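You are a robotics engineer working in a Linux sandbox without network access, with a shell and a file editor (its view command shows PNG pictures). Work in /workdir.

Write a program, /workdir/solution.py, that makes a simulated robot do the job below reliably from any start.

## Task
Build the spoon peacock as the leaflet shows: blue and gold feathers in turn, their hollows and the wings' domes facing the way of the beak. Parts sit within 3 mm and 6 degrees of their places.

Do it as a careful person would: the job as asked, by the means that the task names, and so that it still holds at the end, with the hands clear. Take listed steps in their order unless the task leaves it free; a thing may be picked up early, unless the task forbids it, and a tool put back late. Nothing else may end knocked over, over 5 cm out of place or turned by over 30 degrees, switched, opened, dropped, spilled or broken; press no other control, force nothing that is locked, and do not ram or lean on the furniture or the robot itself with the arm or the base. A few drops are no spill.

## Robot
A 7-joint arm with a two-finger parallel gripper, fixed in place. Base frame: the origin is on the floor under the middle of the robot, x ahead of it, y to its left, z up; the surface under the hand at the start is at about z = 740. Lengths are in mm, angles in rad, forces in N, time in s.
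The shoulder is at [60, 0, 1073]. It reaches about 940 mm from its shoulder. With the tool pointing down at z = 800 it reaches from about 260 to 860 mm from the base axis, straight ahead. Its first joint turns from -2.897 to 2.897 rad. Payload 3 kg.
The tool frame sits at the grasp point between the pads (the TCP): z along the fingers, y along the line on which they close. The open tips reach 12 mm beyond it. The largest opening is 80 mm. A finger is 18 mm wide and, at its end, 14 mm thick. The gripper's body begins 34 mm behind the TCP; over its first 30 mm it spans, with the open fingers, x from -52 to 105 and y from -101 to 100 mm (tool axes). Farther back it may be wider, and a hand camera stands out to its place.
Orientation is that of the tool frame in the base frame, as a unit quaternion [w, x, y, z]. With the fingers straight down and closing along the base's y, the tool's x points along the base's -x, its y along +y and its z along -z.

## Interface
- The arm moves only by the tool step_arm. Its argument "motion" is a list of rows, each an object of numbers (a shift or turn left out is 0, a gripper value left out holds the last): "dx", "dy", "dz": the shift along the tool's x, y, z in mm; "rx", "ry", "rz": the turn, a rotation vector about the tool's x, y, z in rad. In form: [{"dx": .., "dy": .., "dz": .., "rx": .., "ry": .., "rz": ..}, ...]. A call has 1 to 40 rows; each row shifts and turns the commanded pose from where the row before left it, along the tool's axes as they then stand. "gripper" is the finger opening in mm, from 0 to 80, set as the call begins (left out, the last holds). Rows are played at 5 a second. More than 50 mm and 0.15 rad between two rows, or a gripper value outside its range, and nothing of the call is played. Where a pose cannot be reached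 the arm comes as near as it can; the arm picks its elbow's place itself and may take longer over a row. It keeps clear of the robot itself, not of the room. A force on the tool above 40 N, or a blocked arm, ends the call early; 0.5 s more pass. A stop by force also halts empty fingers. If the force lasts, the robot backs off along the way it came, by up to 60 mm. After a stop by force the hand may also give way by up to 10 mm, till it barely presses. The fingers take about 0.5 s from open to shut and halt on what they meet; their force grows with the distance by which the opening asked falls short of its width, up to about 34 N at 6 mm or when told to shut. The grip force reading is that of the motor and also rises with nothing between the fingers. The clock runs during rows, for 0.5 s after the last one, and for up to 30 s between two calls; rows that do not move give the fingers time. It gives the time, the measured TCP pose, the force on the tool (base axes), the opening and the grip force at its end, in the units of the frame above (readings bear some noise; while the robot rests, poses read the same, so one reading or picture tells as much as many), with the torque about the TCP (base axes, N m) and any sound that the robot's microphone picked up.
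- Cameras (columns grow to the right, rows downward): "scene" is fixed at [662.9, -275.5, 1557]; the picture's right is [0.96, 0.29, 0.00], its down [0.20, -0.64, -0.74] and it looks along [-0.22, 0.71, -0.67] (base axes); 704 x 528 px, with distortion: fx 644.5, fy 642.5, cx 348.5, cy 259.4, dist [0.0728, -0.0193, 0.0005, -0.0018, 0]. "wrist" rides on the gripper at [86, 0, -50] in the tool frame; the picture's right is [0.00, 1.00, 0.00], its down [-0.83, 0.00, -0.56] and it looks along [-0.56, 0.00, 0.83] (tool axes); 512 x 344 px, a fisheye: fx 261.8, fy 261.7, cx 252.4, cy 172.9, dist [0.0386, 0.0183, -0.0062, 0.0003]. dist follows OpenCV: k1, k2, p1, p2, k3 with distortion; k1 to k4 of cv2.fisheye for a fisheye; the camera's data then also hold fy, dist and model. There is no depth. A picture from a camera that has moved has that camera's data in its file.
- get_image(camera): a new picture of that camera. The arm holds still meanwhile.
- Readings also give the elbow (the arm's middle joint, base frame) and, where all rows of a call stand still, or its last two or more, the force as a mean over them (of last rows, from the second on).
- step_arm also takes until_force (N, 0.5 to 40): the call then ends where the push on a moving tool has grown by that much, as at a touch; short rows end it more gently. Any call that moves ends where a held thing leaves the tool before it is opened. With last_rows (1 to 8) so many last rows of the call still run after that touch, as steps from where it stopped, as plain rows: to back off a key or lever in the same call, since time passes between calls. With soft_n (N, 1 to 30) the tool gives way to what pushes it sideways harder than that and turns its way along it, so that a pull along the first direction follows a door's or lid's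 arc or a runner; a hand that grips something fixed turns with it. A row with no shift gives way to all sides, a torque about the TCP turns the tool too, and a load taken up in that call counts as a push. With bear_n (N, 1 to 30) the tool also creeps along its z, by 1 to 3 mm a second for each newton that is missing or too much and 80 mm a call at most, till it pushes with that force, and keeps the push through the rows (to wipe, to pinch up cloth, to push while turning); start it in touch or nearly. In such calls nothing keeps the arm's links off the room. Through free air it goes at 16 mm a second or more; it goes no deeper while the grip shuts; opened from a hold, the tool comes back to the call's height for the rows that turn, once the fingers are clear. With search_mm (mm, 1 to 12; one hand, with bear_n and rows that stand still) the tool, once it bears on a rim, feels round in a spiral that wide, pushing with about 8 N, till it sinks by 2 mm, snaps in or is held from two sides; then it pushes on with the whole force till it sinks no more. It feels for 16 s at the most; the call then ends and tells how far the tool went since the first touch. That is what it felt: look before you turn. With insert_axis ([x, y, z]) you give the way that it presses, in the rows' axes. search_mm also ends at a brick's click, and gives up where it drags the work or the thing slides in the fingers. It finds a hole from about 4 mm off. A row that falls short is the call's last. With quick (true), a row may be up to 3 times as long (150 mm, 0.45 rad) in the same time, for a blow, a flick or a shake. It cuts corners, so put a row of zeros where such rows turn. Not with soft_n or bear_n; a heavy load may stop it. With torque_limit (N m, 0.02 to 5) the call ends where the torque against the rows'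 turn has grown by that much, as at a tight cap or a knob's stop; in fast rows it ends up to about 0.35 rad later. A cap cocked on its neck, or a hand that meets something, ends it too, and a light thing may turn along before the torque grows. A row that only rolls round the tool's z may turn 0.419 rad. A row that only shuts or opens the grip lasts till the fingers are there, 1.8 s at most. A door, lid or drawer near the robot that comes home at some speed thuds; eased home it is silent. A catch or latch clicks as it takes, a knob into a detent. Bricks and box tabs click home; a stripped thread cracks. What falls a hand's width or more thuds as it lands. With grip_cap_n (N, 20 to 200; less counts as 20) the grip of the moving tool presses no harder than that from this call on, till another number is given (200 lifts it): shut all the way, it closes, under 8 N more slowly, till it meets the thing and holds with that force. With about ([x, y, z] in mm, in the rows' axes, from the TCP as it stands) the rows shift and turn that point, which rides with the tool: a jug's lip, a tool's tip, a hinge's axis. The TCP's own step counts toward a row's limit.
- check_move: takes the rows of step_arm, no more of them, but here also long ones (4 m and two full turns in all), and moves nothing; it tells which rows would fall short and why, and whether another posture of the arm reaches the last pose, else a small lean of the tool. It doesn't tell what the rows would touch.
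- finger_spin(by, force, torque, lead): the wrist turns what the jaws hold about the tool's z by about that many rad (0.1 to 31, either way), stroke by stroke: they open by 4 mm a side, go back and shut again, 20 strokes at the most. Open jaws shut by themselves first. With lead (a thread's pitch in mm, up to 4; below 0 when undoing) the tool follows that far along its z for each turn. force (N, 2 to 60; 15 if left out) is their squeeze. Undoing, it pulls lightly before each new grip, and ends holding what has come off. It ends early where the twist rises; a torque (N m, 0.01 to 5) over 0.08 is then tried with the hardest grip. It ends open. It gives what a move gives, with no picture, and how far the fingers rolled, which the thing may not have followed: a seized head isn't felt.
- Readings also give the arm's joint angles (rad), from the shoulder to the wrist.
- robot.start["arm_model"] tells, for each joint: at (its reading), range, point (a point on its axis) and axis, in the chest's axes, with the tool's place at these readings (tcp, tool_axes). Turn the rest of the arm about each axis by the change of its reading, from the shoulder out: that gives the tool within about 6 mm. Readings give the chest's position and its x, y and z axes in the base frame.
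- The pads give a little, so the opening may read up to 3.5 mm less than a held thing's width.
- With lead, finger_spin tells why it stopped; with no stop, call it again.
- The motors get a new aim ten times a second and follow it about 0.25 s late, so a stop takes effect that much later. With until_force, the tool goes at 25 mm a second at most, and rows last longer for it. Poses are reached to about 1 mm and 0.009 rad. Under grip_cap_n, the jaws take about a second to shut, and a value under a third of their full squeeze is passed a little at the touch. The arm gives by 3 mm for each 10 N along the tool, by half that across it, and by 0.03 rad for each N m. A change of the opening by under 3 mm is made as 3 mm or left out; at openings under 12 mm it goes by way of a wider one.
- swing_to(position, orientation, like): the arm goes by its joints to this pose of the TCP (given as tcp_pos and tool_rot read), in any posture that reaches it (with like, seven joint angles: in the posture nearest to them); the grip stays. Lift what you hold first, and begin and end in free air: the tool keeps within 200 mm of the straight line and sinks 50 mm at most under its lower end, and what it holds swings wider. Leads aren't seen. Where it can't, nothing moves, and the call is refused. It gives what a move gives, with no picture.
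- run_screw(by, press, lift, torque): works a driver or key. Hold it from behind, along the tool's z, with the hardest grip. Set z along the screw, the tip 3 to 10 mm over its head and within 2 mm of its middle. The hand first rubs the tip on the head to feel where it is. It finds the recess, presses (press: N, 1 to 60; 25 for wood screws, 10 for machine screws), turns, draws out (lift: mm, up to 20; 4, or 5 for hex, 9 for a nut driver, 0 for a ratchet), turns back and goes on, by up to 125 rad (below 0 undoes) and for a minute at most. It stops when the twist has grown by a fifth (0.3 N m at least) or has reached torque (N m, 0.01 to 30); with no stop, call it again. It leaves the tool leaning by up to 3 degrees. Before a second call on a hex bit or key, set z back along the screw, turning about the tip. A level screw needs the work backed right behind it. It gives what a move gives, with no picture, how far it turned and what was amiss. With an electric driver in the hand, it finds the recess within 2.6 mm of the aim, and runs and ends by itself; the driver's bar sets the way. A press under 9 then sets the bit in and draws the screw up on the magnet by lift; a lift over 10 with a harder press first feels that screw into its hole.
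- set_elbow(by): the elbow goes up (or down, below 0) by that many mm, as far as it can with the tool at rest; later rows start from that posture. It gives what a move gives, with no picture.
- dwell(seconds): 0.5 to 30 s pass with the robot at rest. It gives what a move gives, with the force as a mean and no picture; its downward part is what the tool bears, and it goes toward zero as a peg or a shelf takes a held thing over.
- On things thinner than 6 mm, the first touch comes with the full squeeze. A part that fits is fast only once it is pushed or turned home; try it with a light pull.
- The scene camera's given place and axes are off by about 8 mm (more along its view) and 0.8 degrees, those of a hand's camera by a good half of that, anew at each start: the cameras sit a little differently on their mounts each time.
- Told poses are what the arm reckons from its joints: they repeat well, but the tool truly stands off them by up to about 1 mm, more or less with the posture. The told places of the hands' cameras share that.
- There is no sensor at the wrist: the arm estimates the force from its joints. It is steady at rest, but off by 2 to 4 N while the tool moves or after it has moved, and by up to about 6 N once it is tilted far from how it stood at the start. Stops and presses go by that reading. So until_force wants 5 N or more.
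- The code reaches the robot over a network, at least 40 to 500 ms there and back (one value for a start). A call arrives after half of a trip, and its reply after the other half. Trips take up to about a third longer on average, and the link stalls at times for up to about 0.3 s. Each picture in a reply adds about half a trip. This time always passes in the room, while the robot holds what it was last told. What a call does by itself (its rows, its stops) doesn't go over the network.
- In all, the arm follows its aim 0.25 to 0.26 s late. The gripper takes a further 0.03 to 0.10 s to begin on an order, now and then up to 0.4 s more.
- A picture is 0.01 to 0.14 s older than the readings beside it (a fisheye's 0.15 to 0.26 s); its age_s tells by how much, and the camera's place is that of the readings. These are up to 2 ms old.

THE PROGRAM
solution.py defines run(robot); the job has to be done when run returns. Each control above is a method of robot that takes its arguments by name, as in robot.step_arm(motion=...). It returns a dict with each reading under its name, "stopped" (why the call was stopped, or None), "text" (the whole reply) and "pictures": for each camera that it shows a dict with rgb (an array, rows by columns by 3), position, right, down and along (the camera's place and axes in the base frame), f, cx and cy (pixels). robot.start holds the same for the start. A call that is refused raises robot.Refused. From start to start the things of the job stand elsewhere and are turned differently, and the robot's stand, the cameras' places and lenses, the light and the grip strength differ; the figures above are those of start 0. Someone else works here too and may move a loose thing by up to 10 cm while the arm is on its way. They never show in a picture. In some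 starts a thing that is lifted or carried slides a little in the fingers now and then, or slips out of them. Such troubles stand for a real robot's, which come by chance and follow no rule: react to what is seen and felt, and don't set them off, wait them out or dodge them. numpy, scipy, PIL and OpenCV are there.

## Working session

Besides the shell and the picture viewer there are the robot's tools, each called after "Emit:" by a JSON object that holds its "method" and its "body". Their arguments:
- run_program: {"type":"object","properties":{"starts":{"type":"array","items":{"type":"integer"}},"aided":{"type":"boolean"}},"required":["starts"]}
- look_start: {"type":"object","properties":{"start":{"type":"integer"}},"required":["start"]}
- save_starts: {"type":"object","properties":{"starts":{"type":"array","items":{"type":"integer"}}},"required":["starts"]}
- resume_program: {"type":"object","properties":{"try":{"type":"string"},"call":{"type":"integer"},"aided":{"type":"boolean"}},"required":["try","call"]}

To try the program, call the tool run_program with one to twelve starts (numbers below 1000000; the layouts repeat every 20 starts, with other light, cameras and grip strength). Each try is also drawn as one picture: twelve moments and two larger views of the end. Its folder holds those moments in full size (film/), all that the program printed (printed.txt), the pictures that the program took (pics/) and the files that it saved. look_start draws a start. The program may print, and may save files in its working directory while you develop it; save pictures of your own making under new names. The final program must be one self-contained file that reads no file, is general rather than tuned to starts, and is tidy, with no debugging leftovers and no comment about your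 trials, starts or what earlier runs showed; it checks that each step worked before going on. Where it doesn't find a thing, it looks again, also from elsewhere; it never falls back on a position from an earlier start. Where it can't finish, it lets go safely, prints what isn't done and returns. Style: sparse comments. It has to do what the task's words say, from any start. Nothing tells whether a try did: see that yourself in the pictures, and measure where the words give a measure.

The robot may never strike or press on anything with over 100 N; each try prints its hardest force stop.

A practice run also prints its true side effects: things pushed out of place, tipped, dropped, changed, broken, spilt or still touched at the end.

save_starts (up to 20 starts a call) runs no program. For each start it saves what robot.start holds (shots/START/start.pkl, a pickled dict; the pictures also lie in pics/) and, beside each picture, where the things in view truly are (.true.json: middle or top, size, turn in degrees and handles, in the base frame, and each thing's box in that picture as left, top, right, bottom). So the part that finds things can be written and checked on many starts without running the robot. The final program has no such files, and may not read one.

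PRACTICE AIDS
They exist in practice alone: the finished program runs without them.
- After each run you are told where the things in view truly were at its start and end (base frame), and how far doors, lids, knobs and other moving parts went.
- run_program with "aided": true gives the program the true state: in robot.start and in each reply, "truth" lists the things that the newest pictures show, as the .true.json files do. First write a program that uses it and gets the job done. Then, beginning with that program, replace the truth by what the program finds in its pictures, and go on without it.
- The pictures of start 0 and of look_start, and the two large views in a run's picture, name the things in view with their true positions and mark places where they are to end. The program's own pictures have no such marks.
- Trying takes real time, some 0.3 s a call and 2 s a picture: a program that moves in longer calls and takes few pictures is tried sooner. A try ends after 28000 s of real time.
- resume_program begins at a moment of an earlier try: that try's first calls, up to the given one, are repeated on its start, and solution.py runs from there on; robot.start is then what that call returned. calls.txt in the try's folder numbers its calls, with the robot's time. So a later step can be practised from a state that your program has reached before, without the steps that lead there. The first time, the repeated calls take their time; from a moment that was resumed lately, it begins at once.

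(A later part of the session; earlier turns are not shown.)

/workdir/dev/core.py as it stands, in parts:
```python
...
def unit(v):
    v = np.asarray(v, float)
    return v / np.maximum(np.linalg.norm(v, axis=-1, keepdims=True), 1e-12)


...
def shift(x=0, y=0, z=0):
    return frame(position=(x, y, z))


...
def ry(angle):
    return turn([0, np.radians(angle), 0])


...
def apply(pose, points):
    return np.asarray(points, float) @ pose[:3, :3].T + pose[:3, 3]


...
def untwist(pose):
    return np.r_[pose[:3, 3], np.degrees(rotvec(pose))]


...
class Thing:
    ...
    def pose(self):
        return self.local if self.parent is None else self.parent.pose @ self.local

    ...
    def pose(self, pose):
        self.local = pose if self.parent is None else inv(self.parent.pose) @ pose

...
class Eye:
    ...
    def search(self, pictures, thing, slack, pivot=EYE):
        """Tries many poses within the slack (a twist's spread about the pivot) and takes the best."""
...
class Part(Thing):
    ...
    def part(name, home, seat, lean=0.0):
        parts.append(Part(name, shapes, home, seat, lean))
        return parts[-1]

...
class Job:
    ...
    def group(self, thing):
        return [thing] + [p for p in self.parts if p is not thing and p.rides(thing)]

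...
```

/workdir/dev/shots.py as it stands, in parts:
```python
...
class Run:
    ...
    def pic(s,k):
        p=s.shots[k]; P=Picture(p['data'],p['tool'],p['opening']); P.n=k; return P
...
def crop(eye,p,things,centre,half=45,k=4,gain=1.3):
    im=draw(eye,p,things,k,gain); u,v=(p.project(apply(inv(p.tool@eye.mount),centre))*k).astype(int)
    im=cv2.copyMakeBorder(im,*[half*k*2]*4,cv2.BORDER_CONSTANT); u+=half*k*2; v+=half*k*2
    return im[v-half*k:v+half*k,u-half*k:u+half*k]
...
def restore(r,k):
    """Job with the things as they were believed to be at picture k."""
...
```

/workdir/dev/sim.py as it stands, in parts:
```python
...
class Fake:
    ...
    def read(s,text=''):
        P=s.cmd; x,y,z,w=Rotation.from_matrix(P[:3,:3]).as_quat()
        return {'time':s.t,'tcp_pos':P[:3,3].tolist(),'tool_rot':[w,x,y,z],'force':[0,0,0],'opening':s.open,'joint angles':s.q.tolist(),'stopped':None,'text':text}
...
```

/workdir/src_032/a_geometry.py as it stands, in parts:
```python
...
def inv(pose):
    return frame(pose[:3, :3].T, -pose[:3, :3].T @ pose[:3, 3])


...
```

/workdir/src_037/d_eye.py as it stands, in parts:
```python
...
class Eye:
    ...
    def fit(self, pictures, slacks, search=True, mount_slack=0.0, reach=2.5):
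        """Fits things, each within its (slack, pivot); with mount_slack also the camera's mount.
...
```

```bash
cd /workdir; cat > dev/necks.py <<'E'
import glob,re,sys
kind=sys.argv[1]; dest=sys.argv[2]
for f in sorted(glob.glob('/workdir/runs/03[0-9]_*/log.txt')):
    L=open(f).read().split('\n')
    last=None
    for i,l in enumerate(L):
        if re.search(r'grip \d+ to ',l): last=l
        if re.search(r'c\d+ insert '+kind,l) and last and ('to '+dest) in last:
            out=[]
            for m in L[i+1:i+30]:
                if re.search(r'c\d+ (plan|take|insert|look_over|survey)',m): break
                m2=re.sub(r'^\s*[\d.]+ c\d+\s+','',m); m2=re.sub(r'\s+',' ',m2).replace('[ ','[').replace('. ',' ').replace('.]',']')
                if m2.startswith(('at ','study 0','fit_held','TROUBLE','!')) or (m2.startswith('[') and ' q ' not in m2): out.append(m2[:70].split('truth')[0])
            print(f.split('/')[-2][:3],f.split('/')[-2][9:],re.search(r'grip (\d+)',last).group(1),' | '.join(out))
E
python dev/necks.py neck body | cut -c1-260
```

```text
030 100 1 fit_held 0.64 | at [-0.5 -0.4 10.6 0.2 0.2 0.3] F [0.7 -0.7 0.9] | at [-0.5 -0.3 0.2 0.1 0.3 0.1] F [1.2 -3.8 9.1] | study 0.46 | [-0.2 0.1 -0.1 2.6 -0 -0.2] 
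030 101 0 fit_held 3.91 | at [0 0.5 9.5 0 -0.3 0.1] F [-1.4 -0.3 1.1] | ! stopped in row 6: the force on the tool changed by as much as was as | at [0.4 0.6 3.6 -0.3 -0.1 -0.2] F [-1.4 0.3 2.3] | ! stopped in row 4: the force on the tool changed by as much as 
030 102 0 fit_held 0.68 | at [-0.1 -0.1 9.5 0.5 0.1 0.3] F [1.9 -0.5 -1.3] | at [0 0.3 -0.2 -0.5 0.1 0.4] F [0.5 -1 3.8] | study 0.43 | [0 0.1 -0.2 2 -0.1 0.2] 
030 103 1 fit_held 0.43 | at [0.4 -1.1 10.3 0.5 0 0.5] F [-0 0.6 0.5] | at [0.6 -1 -0.1 1.3 -0.2 0.3] F [-0.2 -0.3 8.3] | study 0.42 | [-0.1 0 -0.6 1.7 0.9 -2.4] 
030 104 1 fit_held 0.3 | at [-0.1 -0.5 9.3 0.4 -0 -0.8] F [0.4 -1.5 1.5] | at [0.1 -0.1 -0.7 0.1 -0 -0.7] F [0.9 -2.4 5.9] | study 0.42 | [0.1 -0.1 -0.8 2 0 -0.4] 
030 105 1 fit_held 3.99 | ! stopped in row 8: the force on the tool changed by as much as was as | at [-0.2 0.5 19.9 0.1 -0.1 0.4] F [-1.3 1.8 0.2] | TROUBLE Trouble the neck did not go in ['advance', 'insert'] [549.5 -1 | fit_held 4.72
030 105 5 at [0.1 0 10.4 -0.3 -0.4 0 ] F [-0.6 -0.9 -1.4] | at [0 0.2 -0.6 -0.5 -0.3 -0.4] F [0.1 -2 6.6] | study 0.4 | [0 0.1 0.6 2.4 0.5 0.2] 
030 107 1 fit_held 0.82 | at [-0.8 1.6 17.8 -0.3 0.1 -0.1] F [-1.4 0.3 12.5] | TROUBLE Trouble the neck did not go in ['advance', 'insert'] [524.8 33 | fit_held 0.5
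030 107 5 at [-0 -1.1 9.9 1.6 -0.1 0.2] F [0.1 0.6 1.4] | at [-0.3 -0.3 -0.4 0.8 0.1 0.1] F [-1.8 0.8 3.6] | study 0.44 | [0 -0.1 0.1 2 0.1 0.8] 
030 108 23 fit_held 0.81 | at [-4.4 0.2 10.2 -0.3 -0.1 -1.4] F [1.7 0.6 1.4] | at [-3.2 0.5 0.4 0.2 0.8 -0 ] F [1.4 -1.6 7.8] | study 0.4 | [0 0 0.3 2.2 0.3 -1.3]  | study 0.6 | [523.6 386.9 738.5 0.2 -0.1 -45.2]
030 109 0 fit_held 0.49 | at [-0.1 0 9.6 0.1 0.4 0.7] F [-0.4 -1.2 0.7] | at [-0.2 0.1 -0.3 0.2 0.4 0.6] F [1.9 -2 7.3] | study 0.41 | [-0.2 -0.2 0.5 2.2 0.2 0.1] 
030 110 1 fit_held 0.77 | at [0 -0.9 10.7 1 0.1 0.6] F [-0.4 1.4 2.9] | at [0 -0.8 0.3 0.9 0.1 0.6] F [-0.1 -2 10.6] | study 0.37 | [0.2 0.2 -0.1 2.1 -0.6 -0.6] 
030 111 0 fit_held 1.05 | at [0.5 -0.2 9.6 0.3 0.3 0.3] F [0.4 0.9 0.4] | at [0.1 0.3 -0.7 0.6 0.2 0.3] F [1.1 -1.7 7.2] | study 0.38 | [-0.2 -0.1 -0.6 1.9 0.1 0.4] 
031 112 4 fit_held 0.73 | at [0.6 -0.2 10.1 -0.3 0.1 -0.3] F [0.8 1.2 -0.3] | at [0.1 0.1 -0.5 0.3 0.1 0.3] F [1.3 -2.1 7.3] | study 0.43 | [-0.2 0 -0.7 2 0.2 -1.2] 
031 113 4 fit_held 0.1 | at [-0.1 0.3 10.2 0.2 0.2 -0.4] F [-0 1.5 -0 ] | at [-0 0.3 -1 -0.2 0.4 -0.1] F [0.4 0 5.7] | study 0.4 | [0.1 0 -1.1 2.5 0.1 -0.9] 
031 114 3 fit_held 0.45 | at [0.3 -0.4 10.2 -0.2 0 -0.2] F [-1.2 -0.2 1.8] | at [0.5 0.4 -0.5 -0.7 0 -0.5] F [-0.5 -0.7 5.6] | study 0.49 | [0.1 0 -0.2 2.2 -0.8 -0.4] 
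031 115 1 fit_held 1.44 | at [0.7 -0.7 10.1 -0.1 0.3 0.3] F [-2.2 -0.4 -0.8] | at [0.3 -0.2 0.5 -0.2 0.1 0.5] F [-0.4 -2.7 7 ] | study 0.47 | [-0.1 -0.2 -0.3 2.1 -0.1 -0 ] 
031 117 2 fit_held 0.86 | at [-0.3 -0.4 10.1 0.1 -0.2 -0 ] F [0.4 -0.4 0.5] | at [-0.1 -0 -0.2 1 -0.2 0.1] F [0.7 -1.3 7.7] | study 0.48 | [-0.1 0.1 0.3 2.1 -0.1 0.4] 
031 118 1 fit_held 1.36 | at [0.6 -0.7 9.7 0.8 0.4 -0.2] F [2.5 -0.8 0.7] | at [0.2 0.1 -0.8 0.8 0.2 -0.3] F [3 -2.3 5.6] | study 0.37 | [-0 0 -0.7 2.1 0.2 -1.2] 
031 119 1 fit_held 0.6 | at [0.7 -0.9 9.5 0.8 0.1 0.2] F [0.2 0.7 1.1] | at [0.3 -0 -0.4 0.3 0.1 0.5] F [0.5 -1.3 4.8] | study 0.45 | [0.1 0.1 -0.7 2.9 -0.1 -2.3] 
031 120 1 fit_held 0.63 | at [0 -0.6 10.4 0.3 -0.1 0.1] F [0.6 1.4 1 ] | at [-0.1 -0.6 -0 0.7 0.2 0.7] F [0.9 -0.8 7.6] | study 0.47 | [-0.1 0.1 -0.9 2.2 -0.6 0.6] 
031 122 0 fit_held 0.27 | at [0.1 0.9 9.9 -0.2 -0.2 -0.1] F [-2.2 -1.2 0.7] | at [0.7 -0.3 1.5 1.1 -0.1 0.2] F [-1.2 -3.1 13 ] | study 0.42 | [0.3 0.1 -2.7 0.5 -0.6 -0 ] 
031 123 1 fit_held 1.26 | at [0.4 0.2 10.1 0.2 -0.2 0.7] F [0.5 -0.6 1.1] | at [0.4 0.4 -0.1 0.6 -0.3 0.6] F [-0.1 -2.5 7.7] | study 0.39 | [0 0 -0.4 2.1 -0.2 -0.9] 
032 200 1 fit_held 0.92 | at [0.2 -1.1 9.7 1.2 0.2 0.3] F [-1.3 -1.1 -1.3] | at [0.1 -0.3 0.5 -0.2 -0.1 0.3] F [-0.5 -2.3 2.9] | study 0.45 | [-0.2 -0.1 -0.5 2.7 0.4 -1.7] 
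032 202 0 fit_held 0.21 | at [0 0.5 10.3 -1 0.3 0.1] F [-0.9 -0.2 -0.7] | at [-0 0.2 -0.3 -0.6 0.3 0.1] F [-0.1 -1.6 6.7] | study 0.48 | [-0.2 0 -0.1 1.9 -0.1 -0.2] 
032 203 1 fit_held 5.33 | TROUBLE Trouble the neck seems to have slid in the fingers ['advance', | fit_held 5.07
032 203 5 at [-0.2 -0.5 10.3 0.5 0.1 -0.3] F [2 0.1 1.4] | at [-0 0.6 3.5 0.8 -0.1 -0 ] F [2 -1.6 12.1] | at [-0.2 2.2 0.3 0.4 0.1 -0 ] F [0.2 -2.6 18.9] | study 0.4 | [0.3 0.1 -0.7 2.3 0.3 -1.8] 
032 204 1 fit_held 0.37 | at [-0.2 -0.6 10.2 0.8 0.4 0 ] F [-1.3 -0.4 1.6] | at [-0 -0.1 -0.7 0.7 0.4 0.5] F [-1.6 -2 6.3] | study 0.4 | [0 0.2 -0.8 1.9 0.5 -1.2] 
032 205 1 fit_held 0.84 | at [0.2 0.3 9.7 -0.1 0.1 0.1] F [-0.7 1.1 1.2] | at [0.1 0.1 -0 -0.9 -0.1 0.2] F [-1.3 -1.1 6.2] | study 0.43 | [-0.3 -0.1 0.8 1.7 0.1 -1.4] 
032 206 23 fit_held 0.19 | at [-0.7 -0.2 10 0.2 0.3 -1.5] F [1.4 -1.5 1 ] | at [-0.3 0.1 -0.5 -0.2 0.8 -1.1] F [3.1 -1.5 4.2] | study 0.43 | [0 -0.1 -0.1 2.6 0.5 0.1] 
032 207 22 fit_held 1.02 | at [-0.1 -0.2 9.9 -0.4 0.1 -0.1] F [-0.6 -1.4 2.8] | at [-0 -0.4 -0.2 -0.3 0.3 -0.2] F [-0.9 -5 10.3] | study 0.5 | [0.1 0.2 -0.4 3 -0.4 1 ]  | TROUBLE Trouble there is no room for the peacock ['set_plinth', 'plint
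032 208 1 fit_held 0.84 | at [0.1 -0.8 10.3 1.2 0.1 -0.2] F [1 0.9 1.8] | at [0.1 -0.7 -0.1 1.1 0.2 -0.3] F [-0.7 -1.9 6.4] | study 0.38 | [-0.3 -0.1 -0 1.2 -0.6 1.5] 
032 209 0 fit_held 0.62 | at [0.3 0.3 9.8 0.1 0.1 -0.3] F [0.9 2.9 0.9] | at [0.3 0.6 -0.2 -0.1 0.1 -0.3] F [2.4 1.3 8.4] | study 0.48 | [-0.1 -0.4 -0.1 1.8 0.3 -0.4] 
032 210 3 fit_held 0.37 | at [0.2 0.1 10.2 -0.5 0.1 -0.4] F [1.1 0.8 -0.2] | at [-0 0.2 0.1 0.2 -0 -0.4] F [1.4 -1.1 6.6] | study 0.38 | [0.1 0.2 -0.4 1.9 -0.1 -0.3] 
032 211 1 fit_held 0.92 | at [0.1 -0.8 10.1 1.2 -0 -0 ] F [-0.2 2.2 -0.7] | at [-0.3 -0.5 -0.4 0.9 0.2 0 ] F [-1.2 0.8 3.8] | study 0.45 | [-0.1 -0.1 0.4 1.9 -0.1 1.3] 
034 212 4 fit_held 1.22 | at [-0.2 1.6 10.5 -1.8 0.1 0.4] F [-0.8 -0.6 1.9] | at [-0.2 1.3 -0.2 -0.5 0.4 0.4] F [0.9 -3.2 10.2] | study 0.42 | [-0.1 0.1 -0.6 2.3 -0.5 -0.1] 
034 214 3 fit_held 0.64 | at [-0 -0.5 9.3 0.4 -0 0.3] F [-0.6 0.4 -0.3] | at [-0.2 0.2 0.1 -0.8 0.2 0.2] F [-1 -1.2 5 ] | study 0.41 | [0.1 -0 -0.8 2 0 -1.6] 
034 217 0 fit_held 0.19 | at [-0.1 -0.1 9.2 0.1 0.2 -0.1] F [-0.3 3 -0.6] | at [-0.1 -0 -0.8 0.6 0.1 -0.1] F [-1.8 -0.3 4.4] | study 0.45 | [-0.2 -0 -0.1 2 0 0.2] 
034 304 1 fit_held 0.38 | at [0.3 -0.2 9.7 0.5 0.3 -0 ] F [-4.2 -1.5 0.1] | at [0.4 0.2 -0.7 0.8 0 0 ] F [-4.2 -3.1 3 ] | study 0.41 | [0.1 0 -1 1.8 0.1 -1.1] 
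034 305 1 fit_held 5.47 | TROUBLE Trouble the neck seems to have slid in the fingers ['advance', | fit_held 5.65
034 305 3 fit_held 0.8 | at [0.3 -0.5 9.4 0.8 0.4 0.3] F [1 0.3 0.3] | at [0.3 -0.2 -0.3 -0.4 0.3 0.4] F [1 -1.1 5.6] | study 0.4 | [0.1 0.1 -0.5 2.7 -0.6 0.7] 
034 306 23 fit_held 0.23 | at [-3.2 0.3 10.6 -0.4 0.6 -1.5] F [1.6 -2.9 -0.7] | at [-0.3 0.2 -0.2 -0.2 0.5 -0.9] F [0.6 -3.7 7.9] | study 0.41 | [0.2 -0.2 -0 2 0.1 0.1] 
034 307 1 fit_held 0.92 | at [-0.3 -0.1 9.8 0.3 0.3 -0.1] F [-0.5 0.9 0.3] | at [-0.6 -0.7 -0.4 0.7 0.5 0.1] F [0.2 0.8 4.8] | study 0.48 | [-0 0.1 0.3 2.3 0.4 0.9] 
034 308 1 fit_held 0.72 | at [0.1 -0.7 9.5 1.5 -0.1 -0.4] F [-0.1 -3.1 1.2] | at [0.3 -0.8 0.4 1.7 -0.1 -0.4] F [-0.6 -3.5 7.6] | study 0.43 | [0.1 0.1 -0 2.6 0.1 -1.4] 
034 309 0 fit_held 0.65 | at [-0.1 -0.1 9.9 0.3 0.2 0 ] F [1.2 -0.9 1.9] | at [-0 -0 -0.3 1 0.1 0 ] F [2.3 -1.9 8.3] | study 0.44 | [-0.2 -0.2 0.4 2.1 0.8 -0.1] 
034 310 1 fit_held 0.56 | at [0.2 -1.7 9.1 1.3 0.3 0.2] F [-1.1 -1.4 -1 ] | at [-0.2 -0.4 0.7 -0.1 0.3 0.2] F [-0.1 -1.9 5.9] | study 0.41 | [-0.1 -0 0.5 2.6 0.5 0.2] 
034 311 25 fit_held 1.11 | at [0 -0.3 9.7 0.1 -1.1 0 ] F [0.4 -1.1 1.8] | at [-0.2 0.2 -0.4 0 -0.6 0.1] F [0 -2.1 9.5] | study 0.4 | [0.1 0 0.3 2.1 -0.6 0.3]  | study 0.71 | [486.2 328 738.5 0.1 -0 -50.1]
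036 214 3 fit_held 2.71 | at [-0.2 -1.2 10.2 1.3 0.1 0.1] F [0.1 0.4 0.4] | at [-0.2 0.1 -0.2 -0.4 0.2 0.3] F [-0.7 -0.9 4.3] | study 0.42 | [0 0.1 0.4 2.1 0 -0.4] 
036 218 1 fit_held 0.61 | at [0.1 0.1 10.2 0.4 0.1 -0.9] F [-2 2.9 3.1] | at [-0.1 0.6 -1.3 -0.8 0.1 -0.8] F [-1.4 1.2 4.5] | study 0.39 | [0.1 0.2 -0.6 2 0.2 0 ] 
036 304 1 fit_held 0.48 | at [-0.1 -0.6 9 0.8 0.1 0.2] F [-3.3 -2.1 -0.6] | at [0.1 -0.6 -0.8 0.2 0.1 0.6] F [-4.4 -2.7 1.8] | study 0.44 | [0.1 -0.1 -0.6 2 0.4 -1.3] 
036 313 4 fit_held 1.16 | at [-0.3 0 10.3 -0.2 -0.2 -0.8] F [0.4 1.6 -0 ] | at [-0 -0 -0.5 -0.2 0.1 -0.6] F [1 1.4 5.2] | study 0.39 | [-0.1 -0.1 -0.1 1.3 0.5 0.8] 
036 317 1 fit_held 0.65 | at [0.1 -1.1 9.9 1.4 0.1 0 ] F [1 0.3 1.3] | at [0.1 -1 -0.2 1.1 0.2 -0.2] F [2 -1 5.2] | study 0.44 | [0.2 0.2 -1 1.1 -0.7 -0.1] 
036 322 3 fit_held 1.06 | at [0.5 -0.1 9.9 -0.1 0.2 -0.3] F [-0.8 -0.4 -1.3] | at [0.3 0.1 -0.1 -0.1 0 -0.4] F [-2.9 -3.1 7.5] | study 0.47 | [-0.1 0.1 -0.2 2.3 -0.6 0 ] 
036 326 23 fit_held 0.71 | at [0 -0.2 9.3 0.3 1.2 -0.3] F [-1.7 -1.2 -0.4] | at [-0 -0.2 -0.4 -0.6 0.7 -0.2] F [-1.2 -2 5.3] | study 0.44 | [-0.3 -0 -0.3 2.4 -1.9 -0.7] 
036 328 1 fit_held 1.4 | at [-0.2 -1.2 9.1 1.2 0.1 -0.7] F [-1 -3 -1.8] | at [0.1 -0.2 0.5 0.2 0.2 -0.1] F [-0.5 -5.1 3.8] | study 0.38 | [-0.1 -0.1 0.4 2 0.3 0.2] 
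036 330 1 fit_held 1.14 | at [0.5 -0.5 10.1 0.2 0.1 0.2] F [-1.1 0 -0.7] | at [0.3 -0.2 0.3 -0.2 0.1 0.2] F [-0.7 -1.2 6.3] | study 0.38 | [-0.1 0 -1 2.2 0.7 -1.9] 
036 333 4 fit_held 1.52 | at [-0.1 0.2 10.1 -0.2 -0.1 0.9] F [-1.2 0.6 1 ] | at [-0.4 0 -0.8 -0.4 -0.1 0.3] F [0.2 0.4 5.9] | study 0.4 | [-0.1 0.1 0.3 2.1 0.4 -0.1] 
036 338 1 fit_held 0.99 | at [-0.3 0.5 10 -0.2 0.2 -0.5] F [-0.4 0.1 0.2] | at [-0.2 0.3 -0.4 -0.2 0.3 -0.5] F [-1.4 -3 7.5] | study 0.39 | [0 0.1 -0.7 2.6 0.4 -0.4] 
036 350 1 fit_held 0.69 | at [0 -0.5 10.4 0.2 0.2 -0.2] F [-1 1.3 -0.1] | at [-0.2 0.1 -0.4 0.4 0.1 -0.3] F [-0.4 -0.7 7.2] | study 0.35 | [0.2 0.2 -0.9 2.2 0.1 -1.2] 
039 401 23 fit_held 0.29 | at [-0.2 0.1 9.8 -0.4 0.1 -0.4] F [0.8 0.6 2.6] | at [0.3 0.1 -0.4 -0.4 0.8 -0.4] F [-1 -2.2 9.4] | study 0.43 | [-0.1 -0.1 -0.1 1.9 0.4 -0.2] 
039 409 0 fit_held 2.01 | at [-0.2 0.8 10.1 -0.4 -0.3 -0.4] F [-1 -0.1 0.4] | at [-1 2.1 2.1 -1.3 0.1 -0.3] F [2.1 -0.7 11.4] | at [-2.1 2.4 1.8 -1.6 0.1 -0.4] F [0.9 -1.1 22.4] | study 0.35 | [-0 0.3 -0.6 0.1 -4.1 -1.7] 
039 412 4 fit_held 0.39 | at [-0.1 0.3 10.3 0.4 0.2 0.6] F [2.2 0.3 0.5] | at [-0.3 0.4 -0.8 0.1 0.2 0.6] F [1.7 -0.4 7.1] | study 0.44 | [-0.2 -0.1 0.2 1.9 0.2 1.1] 
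039 413 4 fit_held 0.88 | at [-0.1 0.2 10.2 -0.1 -0.1 -0.6] F [-0.6 0.5 0.2] | at [-0.1 0.3 -1.1 -0.2 -0.2 -0.5] F [-0.3 -0.5 4.4] | study 0.4 | [-0 0.1 -0.8 2.3 0.2 0.3] 
039 414 3 fit_held 0.44 | at [0.3 0.3 10.3 -0.5 -0.1 -0.1] F [-0.4 0.9 -1.5] | at [0.1 0.3 -0.5 -0.6 -0.1 -0.1] F [-1.2 2.2 3.7] | study 0.4 | [-0.3 -0 -0.3 1.6 0.6 0.6] 
039 415 0 fit_held 0.59 | at [0.1 -0.1 9.8 1 0.2 1 ] F [-1 0.8 -0.4] | at [0.3 0.7 -0.5 0.2 0.2 0.7] F [-0.3 -1.1 6.9] | study 0.47 | [-0 0.1 -0.7 2.2 0.1 1 ] 
039 416 22 fit_held 1.15 | at [-0.6 -0.4 9.5 1.2 0.1 -0.2] F [-2.2 0.5 -1.1] | at [-0.4 -0.2 -0.6 0.4 -0 -0.1] F [-2.2 0.4 3.6] | study 0.41 | [-0.3 -0.2 0.5 2.4 1.1 0.6] 
039 417 1 fit_held 0.26 | at [0.4 -1.3 10 1.1 -0.4 -0.6] F [0.9 -1.6 -1.5] | at [0.1 0.5 -0.8 -0.7 -0 -0.3] F [0.9 -3.3 2.4] | study 0.4 | [0.3 0.1 -0.3 1.5 -0.3 0.3] 
039 418 1 fit_held 1.12 | at [0.5 -0.6 10.5 0.8 0.3 -0.6] F [1.4 0.1 -1.3] | at [0.4 0.5 -1.4 0.1 0.1 -0.6] F [-0.2 -1.2 3.7] | study 0.37 | [0.2 0 -0.6 1.9 0.5 -0.8] 
039 419 1 TROUBLE Trouble the neck seems to have slid in the fingers ['advance', | fit_held 10.49
039 419 5 at [0.2 0.3 9.9 -0.2 -0 -0.6] F [-0.2 0.2 2 ] | at [-0.1 0.8 -0.6 -0 -0.2 -0.5] F [0.5 -1.9 7.1] | study 0.42 | [0.2 0.1 -0.2 2.2 -0.1 -1.3] 
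039 429 0 fit_held 0.54 | at [0.2 -0.5 9.6 -0.3 0.1 -0 ] F [-0.5 -1 -0.5] | at [0.1 -0.3 -0.1 -0.2 0.2 0.4] F [0.6 1 5.1] | study 0.46 | [-0.2 -0.4 0.2 1.5 0.4 -0.8] 
039 449 0 fit_held 0.73 | at [0.1 0 10.1 0.2 -0.2 0.4] F [-1.2 -0.7 0.9] | at [0.2 -0.2 -0.2 0.9 0.2 0.4] F [1.2 -2.1 8.3] | study 0.43 | [-0.3 -0.3 -0.5 2.2 0.3 0.6] 
```

```bash
cd /workdir; cat dev/shots.py; awk '$1>=1008 && $1<=1038' runs/039_start409/log.txt | cut -c1-220; python - <<'E'
from PIL import Image
import glob
d='runs/039_start409/pics/'
def f(n): return glob.glob(d+f'{n}_wrist.png')[0]
W=Image.new('RGB',(1800,1120))
for i,(n,box) in enumerate([(655,(193,60,313,340)),(658,(193,60,313,340)),(660,(193,60,313,340))]):
    W.paste(Image.open(f(n)).crop(box).resize((480,1120),Image.BICUBIC),(600*(i%3),0))
W.save('v/b.png')
E
```

```text
from fake import *
import glob
class Run:
    def __init__(s,n):
        d=glob.glob(f'/workdir/runs/{n}*')[0]; f=open(d+'/shots.pkl','rb'); s.start=pickle.load(f); s.shots=[]
        while True:
            try: s.shots.append(pickle.load(f))
            except EOFError: break
        s.room,s.arm,s.eye=setup(s.start)
    def pic(s,k):
        p=s.shots[k]; P=Picture(p['data'],p['tool'],p['opening']); P.n=k; return P
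    def scene(s,k):
        p=s.shots[k]; s.arm.reading=p['read']; s.eye.mount=p['mount']; s.room.things[:]=[]
        for n,P,held in p['things']:
            t=Thing(n,S[n.split()[-1]],None,P)
            if held: t.rest_on(s.arm); s.held=t
            s.room.things.append(t)
    def get(s,n,at=None):
        at=s.arm.pose[:3,3] if at is None else at
        return min([t for t in s.room.things if n in t.name],key=lambda t:np.linalg.norm(apply(t.pose,t.shape.corners.mean(0))-at))
def crop(eye,p,things,centre,half=45,k=4,gain=1.3):
    im=draw(eye,p,things,k,gain); u,v=(p.project(apply(inv(p.tool@eye.mount),centre))*k).astype(int)
    im=cv2.copyMakeBorder(im,*[half*k*2]*4,cv2.BORDER_CONSTANT); u+=half*k*2; v+=half*k*2
    return im[v-half*k:v+half*k,u-half*k:u+half*k]
def comp(r,k,n=3):
    d=dict(r.shots[k]['data']); d['rgb']=np.max([r.shots[k+i]['data']['rgb'] for i in range(n)],axis=0); return Picture(d,r.shots[k]['tool'],r.shots[k]['opening'])
def restore(r,k):
    """Job with the things as they were believed to be at picture k."""
    rb=R(); rb.start=r.start; j=Job(rb); p=r.shots[k]; j.arm.reading=p['read']; j.arm.aim=j.arm.pose; j.eye.mount=p['mount']; j.eye.doubt=0
    pool=[j.block,j.rack,j.plinth,j.leaflet]+list(j.parts)
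    for n,P,held in p['things']:
        t=next(t for t in pool if t.name==n); pool.remove(t); t.parent=None; t.local=P; j.room.things.append(t)
        if held: t.rest_on(j.arm); j.arm.held=t
    j.room.stakes=[c for b in (j.block,j.rack,j.plinth) for c in apply(b.pose,b.shape.corners[:8])]+list(apply(j.leaflet.pose,[(-210,0,0),(210,0,0)]))
    for t in j.parts:
        if t.parent is None and t.place is not None and t in j.room.things:
            for pl in [q.seat for q in j.parts if q.kind==t.kind]+j.perches(j.neck)+[q.home for q in j.parts if q.home]+[t.place]:
                if np.linalg.norm((pl.pose-t.pose)[:3,3])<5 and pl.pose[:3,0]@t.pose[:3,0]>0: t.place=pl; t.rest_on(pl.owner); t.rest=t.local; break
    return j
def plan_view(j,path='/workdir/v/a.png',extra=(),scale=1.0):
    """Top view of the believed world."""
    pts=[apply(t.pose,t.shape.skin) for t in j.room.things]; allp=np.vstack(pts); lo=allp.min(0)-40; hi=allp.max(0)+40
    im=np.full((int((hi[0]-lo[0])*scale),int((hi[1]-lo[1])*scale),3),255,np.uint8)
    for P,c in [(p,None) for p in pts]+[(np.atleast_2d(e),(0,0,255)) for e in extra]:
        for p in P[np.argsort(P[:,2])]:
            h=np.clip((p[2]-740)/200,0,1); cv2.circle(im,(int((hi[1]-p[1])*scale),int((hi[0]-p[0])*scale)),1,c or (int(200*(1-h)),int(150*h+40),int(255*h*.5)),-1)
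    cv2.imwrite(path,im); return im
1009.5 c595     study 0.42
1009.5 c595    [-0.3 -0.3  0.7  3.9 -0.1 -1.1] 
1009.5 c595 plan neck 
1009.5 c595    grip 0 to body [  0.  -21.9  53.    0.    0.    0. ]
1009.5 c595 take neck 
1016.4 c598    fit [201] rack 0.81 [ 0.6  0.4 -0.1  0.   0.  -0.1] neck 0.59 [ 0.1 -0.1  0.1 -0.8 -0.1  1.2]
1018.0 c600    fit [201, 202] rack 0.81 [ 0.1  0.1  0.   0.  -0.   0.1] neck 0.56 [ 0.2 -0.1  0.2 -0.8 -0.1  1.3]
1022.1 c602    creep [0.  0.  0.3] [ 0.2  0.1 -0.2]
1023.5 c603    open 11.8 err [ 0.2  0.  -0.1 -0.  -0.2 -0. ] q [-0.2  0.3  0.7  2.4 -0.3  1.1 -3. ] F [ 0.4 -0.8  0.5]
1025.7 c605    fit [203] rack 0.79 [-0.1  0.  -0.   0.   0.   0.1]
1025.7 c605 insert neck  
1037.2 c608    fit [204] plinth 0.69 [-0.  -0.7 -0.1 -0.   0.   0. ] body 0.60 [ 0.2  0.2  0.1  0.2 -0.  -0.1]
1037.2 c608     fit_held 2.01
```

View /workdir/v/b.png

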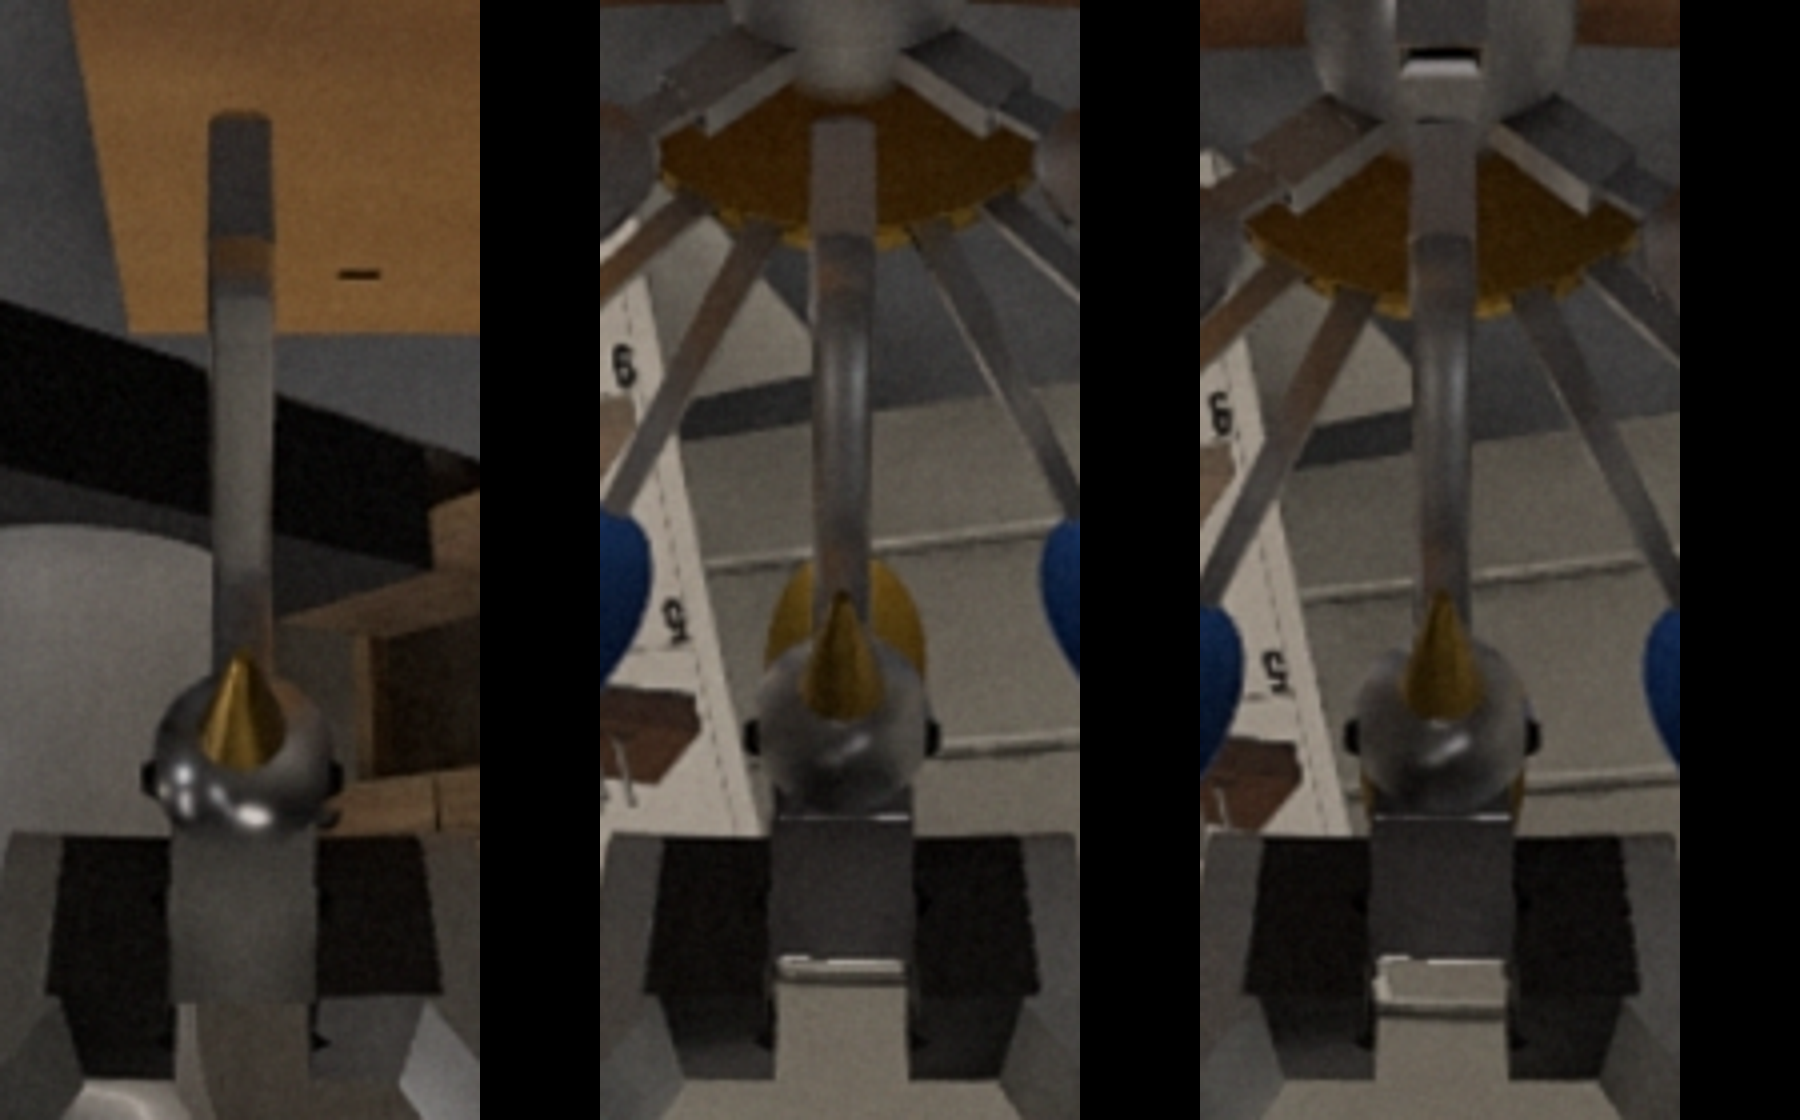

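```bash
cd /workdir/dev; cat > t70.py <<'E'
from shots import *
r=Run('039_start409')
j=restore(r,204); part=j.neck; part.trust=0.05
part.down=-r.shots[202]['tool'][2,:3]; j.arm.width=j.arm.opening
start=part.local; pic=r.pic(204)
down = unit((part.down - j.arm.pose[2, :3]) * (1, 0, 1)); print('down',down, 'axis',start[:3,2])
for swing in (0.6,1.3,2.5):
  for slide in (0,2,6,10,14):
    part.local = shift(*down * slide) @ start
    spread = (0.7, 0.9, 2.5, 2, 1.5 * swing, 0.9) if slide else (0.4, 0.5, 0.4, 1.2, swing, 0.7)
    pivot = inv(part.local) @ ry(np.degrees(np.arctan2(down[0], down[2])))
    score = j.eye.fit([pic], {part: (spread, pivot)})[0]
    g=apply(inv(start),(0,0,0))
    print(swing,slide,round(score,2),'tip',apply(inv(start)@part.local,part.tip)-part.tip,'grip',apply(inv(start)@part.local,g)-g,untwist(inv(start)@part.local)[3:])
E
python t70.py; sed -n 60,209p ../src/d_eye.py
```

```text
down [ 0.53 -0.    0.85] axis [-0.5   0.   -0.87]
0.6 0 0.52 tip [-0.32  0.62  0.1 ] grip [-0.37  0.08  0.08] [ 0.31 -0.01 -0.59]
0.6 2 0.58 tip [-0.34  1.74 -0.94] grip [-0.32  0.78 -0.98] [ 0.55  0.04 -0.76]
0.6 6 0.53 tip [-0.4  -0.96 -3.65] grip [-0.48 -0.57 -3.64] [-0.22 -0.01 -1.04]
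0.6 10 0.51 tip [-0.4 -0.5 -4.2] grip [-0.41 -0.07 -4.18] [-0.24  0.02 -0.65]
0.6 14 0.54 tip [-0.4  -0.96 -3.66] grip [-0.47 -0.51 -3.64] [-0.26 -0.   -1.04]
1.3 0 0.51 tip [-0.33  0.87 -0.1 ] grip [-0.38  0.01 -0.14] [ 0.5   0.   -0.76]
1.3 2 0.54 tip [-0.27  3.17 -2.14] grip [-0.55  0.27 -2.29] [ 1.66 -0.13 -0.6 ]
1.3 6 0.55 tip [-0.32  4.39 -3.36] grip [-0.44  0.02 -3.62] [ 2.5  -0.02 -0.73]
1.3 10 0.54 tip [-0.41 -0.97 -3.66] grip [-0.47 -0.49 -3.64] [-0.27  0.01 -1.1 ]
1.3 14 0.53 tip [-0.41 -0.98 -3.65] grip [-0.46 -0.48 -3.64] [-0.28  0.01 -1.09]
2.5 0 0.51 tip [-0.31  0.85 -0.06] grip [-0.38 -0.   -0.1 ] [ 0.49 -0.01 -0.71]
2.5 2 0.54 tip [-0.31  4.32 -3.3 ] grip [-0.45 -0.08 -3.56] [ 2.52 -0.03 -0.78]
2.5 6 0.55 tip [-0.33  4.35 -3.34] grip [-0.44 -0.03 -3.6 ] [ 2.51 -0.02 -0.78]
2.5 10 0.53 tip [-0.31  5.17 -4.2 ] grip [-0.37  0.69 -4.47] [ 2.57 -0.01 -0.39]
2.5 14 0.38 tip [-0.35 10.32 -9.06] grip [-0.38  1.4  -9.79] [ 5.13  0.01 -0.31]


class Sighting:
    """The edge points of a thing that should show in a picture."""

    def __init__(self, eye, picture, thing, spacing=2.0):
        self.picture, self.thing = picture, thing
        pose, shape = eye.seen_pose(picture, thing), thing.shape
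        shown = shape.outline(inv(pose)[:3, 3])
        points = apply(pose, shape.points[shown])
        pixels = picture.project(points)
        along = picture.project(points + 0.1 * shape.tangents[shown] @ pose[:3, :3].T) - pixels
        length = 10 * np.linalg.norm(along, axis=1) * shape.lengths[shown] * picture.inside(pixels)
        count = np.diff(np.cumsum(length) // spacing, prepend=0)
        keep = np.flatnonzero(count)
        keep = keep[~eye.hidden(picture, points[keep], thing)]
        self.local, self.weights = shape.points[shown[keep]], np.minimum(count[keep], 3)
        self.normals = unit(along[keep, ::-1] * (1, -1))
        bulge = points[keep] + 0.1 * (shape.left + shape.right)[shown[keep]] @ pose[:3, :3].T
        self.outward = np.sign(((picture.project(bulge) - pixels[keep]) * self.normals).sum(1))
        self.direction = (np.arctan2(*self.normals.T[::-1]) / np.pi * DIRECTIONS).round().astype(int) % DIRECTIONS
        self.move(pose)

    def move(self, pose):
        self.points = apply(pose, self.local)
        self.pixels = self.picture.project(self.points)

    def jacobian(self, pivot):
        """Pixel motion for each unit of a twist in the pivot frame."""
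        axes = pivot[:3, :3].T
        swing = np.radians(1) * np.cross(axes, (self.points - pivot[:3, 3])[:, None])
        motion = np.concatenate([np.broadcast_to(axes, swing.shape), swing], 1)
        return (self.picture.project(self.points[:, None] + 0.01 * motion) - self.pixels[:, None]) / 0.01

    def support(self, pixels):
        u, v = np.moveaxis(np.clip(pixels + 0.5, 0, self.picture.size - 1).astype(int), -1, 0)
        return self.picture.edgeness[self.direction, v, u] @ self.weights


class Eye:
    """Fits the poses of things to the edges in pictures."""

    def __init__(self, robot, arm, room):
        self.robot, self.arm, self.room = robot, arm, room
        data = robot.start["pictures"]["wrist"]
        axes = Rotation.from_matrix(np.c_[data["right"], data["down"], data["along"]]).as_matrix()
        self.mount = inv(arm.pose) @ frame(axes, data["position"])
        self.doubt = 1.0
        self.finger = Shape([box(12, y, z) for y, z in
                             (((0.5, 18), (-9, 15)), ((3, 24), (-17, -8)), ((8, 31), (-36, -15)))], 3, 50)

    def look(self):
        return Picture(self.robot.get_image(camera="wrist")["pictures"]["wrist"], self.arm.pose, self.arm.opening)

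    def seen_pose(self, picture, thing):
        """Pose of a thing in the frame of the camera when it took the picture."""
        return inv((self.arm.pose if thing.rides(self.arm) else picture.tool) @ self.mount) @ thing.pose

    def screens(self, picture, things):
        fingers = [(self.finger, inv(self.mount) @ rz(a) @ shift(y=picture.opening / 2)) for a in (0, 180)]
        return fingers + [(t.shape, self.seen_pose(picture, t)) for t in things]

    def hidden(self, picture, points, but=None):
        hidden = np.zeros(len(points), bool)
        for shape, pose in self.screens(picture, [t for t in self.room.things if t is not but]):
            hidden |= shape.hides(apply(inv(pose), points), inv(pose)[:3, 3])
        return hidden

    def cover(self, picture, things):
        """Mask of the pixels that the things and the fingers take up."""
        mask = np.zeros(picture.rgb.shape[:2], np.uint8)
        for shape, pose in self.screens(picture, things):
            points = apply(pose, shape.points)
            for index in range(len(shape.faces)):
                ahead = points[(shape.owner == index) & (points[:, 2] > 0)]
                if len(ahead):
                    cv2.fillConvexPoly(mask, cv2.convexHull(picture.project(ahead).round().astype(np.int32)), 1)
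        return cv2.dilate(mask, np.ones((5, 5)))

    def score(self, pictures, things):
        """The share of the expected edges that the pictures show."""
        sightings = [Sighting(self, p, t) for p in pictures for t in things]
        return sum(s.support(s.pixels) for s in sightings) / (sum(s.weights.sum() for s in sightings) + 10)

    def tint(self, pictures, point, channels):
        """How strongly the pictures show a colour at the point."""
        around = np.mgrid[-1:2, -1:2].reshape(2, -1).T
        tints = [np.log(sample(p.rgb, p.project(apply(inv(p.tool @ self.mount), point)) + around) + 8) @ channels
                 for p in pictures]
        return np.quantile(tints, 0.7)

    def search(self, pictures, thing, slack, pivot=EYE):
        """Tries many poses within the slack (a twist's spread about the pivot) and takes the best."""
        sightings = [Sighting(self, p, thing, 3.0) for p in pictures]
        total = sum(s.weights.sum() for s in sightings) + 10
        jacobians = [s.jacobian(self.seen_pose(s.picture, thing) @ pivot) * np.array(slack)[:, None] for s in sightings]
        random, elite = np.random.default_rng(0), np.zeros((1, 6))
        for count, spread in ((2500, 1.0), (1200, 0.4), (800, 0.2), (500, 0.1), (400, 0.04)):
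            tries = elite[random.integers(len(elite), size=count)] + spread * random.normal(size=(count, 6))
            tries = np.vstack([elite, tries * np.sign(slack)])
            merit = sum(s.support(s.pixels + np.tensordot(tries, j, (1, 1))) for s, j in zip(sightings, jacobians))
            elite = tries[np.argsort(0.006 * (tries ** 2).sum(1) - merit / total)[:count // 60]]
        thing.local = thing.local @ pivot @ twist(elite[0] * slack) @ inv(pivot)

    def fit(self, pictures, slacks, search=True, mount_slack=0.0, reach=2.5):
        """Fits things, each within its (slack, pivot); with mount_slack also the camera's mount.

        Blur makes outlines swell or shrink. For a held thing that is fitted too, lest it be taken for distance.
        """
        things = list(slacks)
        before = [t.local @ slacks[t][1] for t in things] + [self.mount] + [p.tool @ self.mount for p in pictures]
        if search:
            for thing in things:
                self.search(pictures, thing, *slacks[thing])
        spread = np.concatenate([slacks[t][0] for t in things] + [np.repeat([4, 0.5], 3) * mount_slack]
                                + [np.repeat([0.15, 0.06], 3)] * len(pictures) + [[0.6]])
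        stiffness = 1 / np.maximum(spread, 1e-4) ** 2
        wobble = np.zeros((len(pictures), 6))
        for reach in np.geomspace(reach, 1.5, 4 if reach < 3 else 7):
            now = [t.local @ slacks[t][1] for t in things] + [self.mount]
            drift = np.concatenate([untwist(inv(a) @ b) for a, b in zip(before, now)] + list(wobble) + [[0]])
            rows, offsets, trusts = [np.zeros((0, len(spread)))], [[]], [[]]
            for (k, picture), thing in itertools.product(enumerate(pictures), things):
                s = Sighting(self, picture, thing)
                if not len(s.pixels):
                    continue
                fixed = not thing.rides(self.arm)
                s.move(twist(-wobble[k] * fixed) @ self.seen_pose(picture, thing))
                columns = np.zeros((len(s.pixels), len(before), 6, 2))
                for i, other in enumerate(things):
                    if thing.rides(other):
                        columns[:, i] = s.jacobian(self.seen_pose(picture, other) @ slacks[other][1])
                columns[:, len(things)] = -s.jacobian(EYE)
                columns[:, len(things) + 1 + k] = columns[:, len(things)] * fixed
                offset, trust = picture.snap(s.pixels, s.normals, reach)
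                columns = (columns * s.normals[:, None, None]).sum(3).reshape(len(offset), -1)
                rows.append(np.c_[columns, s.outward * (not fixed)])
                offsets.append(offset)
                trusts.append(trust * s.weights)
            rows, offsets, trusts = map(np.concatenate, (rows, offsets, trusts))
            step = np.zeros(len(spread))
            for _ in range(4):
                weighted = rows.T * trusts / (1 + ((offsets - rows @ step) / (0.5 * reach)) ** 2) ** 2
                step = np.linalg.solve(weighted @ rows + np.diag(stiffness), weighted @ offsets - stiffness * drift)
            step = step[:-1].reshape(-1, 6)
            for thing, x in zip(things, step):
                thing.local = thing.local @ slacks[thing][1] @ twist(x) @ inv(slacks[thing][1])
            self.mount = self.mount @ twist(step[len(things)])
            wobble += step[len(things) + 1:]
        return [self.score(pictures, [t]) for t in things]
```

```bash
cd /workdir; cat > dev/helds.py <<'E'
import glob,re,sys,collections,numpy as np
R=collections.defaultdict(list)
for f in sorted(glob.glob('/workdir/runs/03[0-9]_*/log.txt')):
    L=open(f).read().split('\n'); last=None
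    for i,l in enumerate(L):
        if re.search(r'grip \d+ to ',l): last=l
        m=re.search(r'c\d+ insert (gold |blue )?(\w+)',l)
        if m and last:
            v=None; res='in'
            for x in L[i+1:i+60]:
                if re.search(r'c\d+ (plan|take|insert|look_over|survey|inspect)',x): break
                k=re.search(r'fit_held ([\d.]+)',x)
                if k and v is None: v=float(k.group(1))
                if 'TROUBLE' in x: res='slid' if 'slid' in x else 'slip' if 'Slipped' in x else 'miss'; break
            if v is not None: R[m.group(2)].append((v,res,f.split('/')[-2]))
for k,a in R.items():
    print(k,len(a))
    for lo,hi in ((0,1),(1,1.5),(1.5,2),(2,2.5),(2.5,3),(3,4.001),(4.001,99)):
        b=[x for x in a if lo<=x[0]<hi]; print('   ',lo,hi,dict(collections.Counter(x[1] for x in b)))
E
python dev/helds.py
```

```text
fan 71
    0 1 {'in': 70}
    1 1.5 {}
    1.5 2 {}
    2 2.5 {}
    2.5 3 {}
    3 4.001 {}
    4.001 99 {'slid': 1}
feather 501
    0 1 {'in': 417, 'miss': 2}
    1 1.5 {'in': 58}
    1.5 2 {'in': 9}
    2 2.5 {'in': 2}
    2.5 3 {'in': 1}
    3 4.001 {'in': 3}
    4.001 99 {'slid': 9}
tube 157
    0 1 {'in': 130, 'miss': 10}
    1 1.5 {'miss': 2, 'in': 6}
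    1.5 2 {'miss': 1, 'in': 1}
    2 2.5 {'miss': 5, 'in': 1}
    2.5 3 {'miss': 1}
    3 4.001 {}
    4.001 99 {}
body 70
    0 1 {'in': 68}
    1 1.5 {'in': 1}
    1.5 2 {}
    2 2.5 {}
    2.5 3 {}
    3 4.001 {'in': 1}
    4.001 99 {}
wing 158
    0 1 {'in': 128, 'miss': 5}
    1 1.5 {'in': 16, 'miss': 3}
    1.5 2 {'miss': 3}
    2 2.5 {'miss': 1}
    2.5 3 {'in': 1}
    3 4.001 {}
    4.001 99 {'slid': 1}
neck 129
    0 1 {'in': 83, 'miss': 3, 'slip': 1}
    1 1.5 {'in': 27, 'miss': 1}
    1.5 2 {'in': 2}
    2 2.5 {'miss': 1, 'in': 1}
    2.5 3 {'in': 3, 'miss': 1}
    3 4.001 {'in': 1, 'miss': 1}
    4.001 99 {'slid': 4}
crest 70
    0 1 {'in': 66, 'miss': 1}
    1 1.5 {}
    1.5 2 {}
    2 2.5 {}
    2.5 3 {}
    3 4.001 {}
    4.001 99 {'slid': 3}
```

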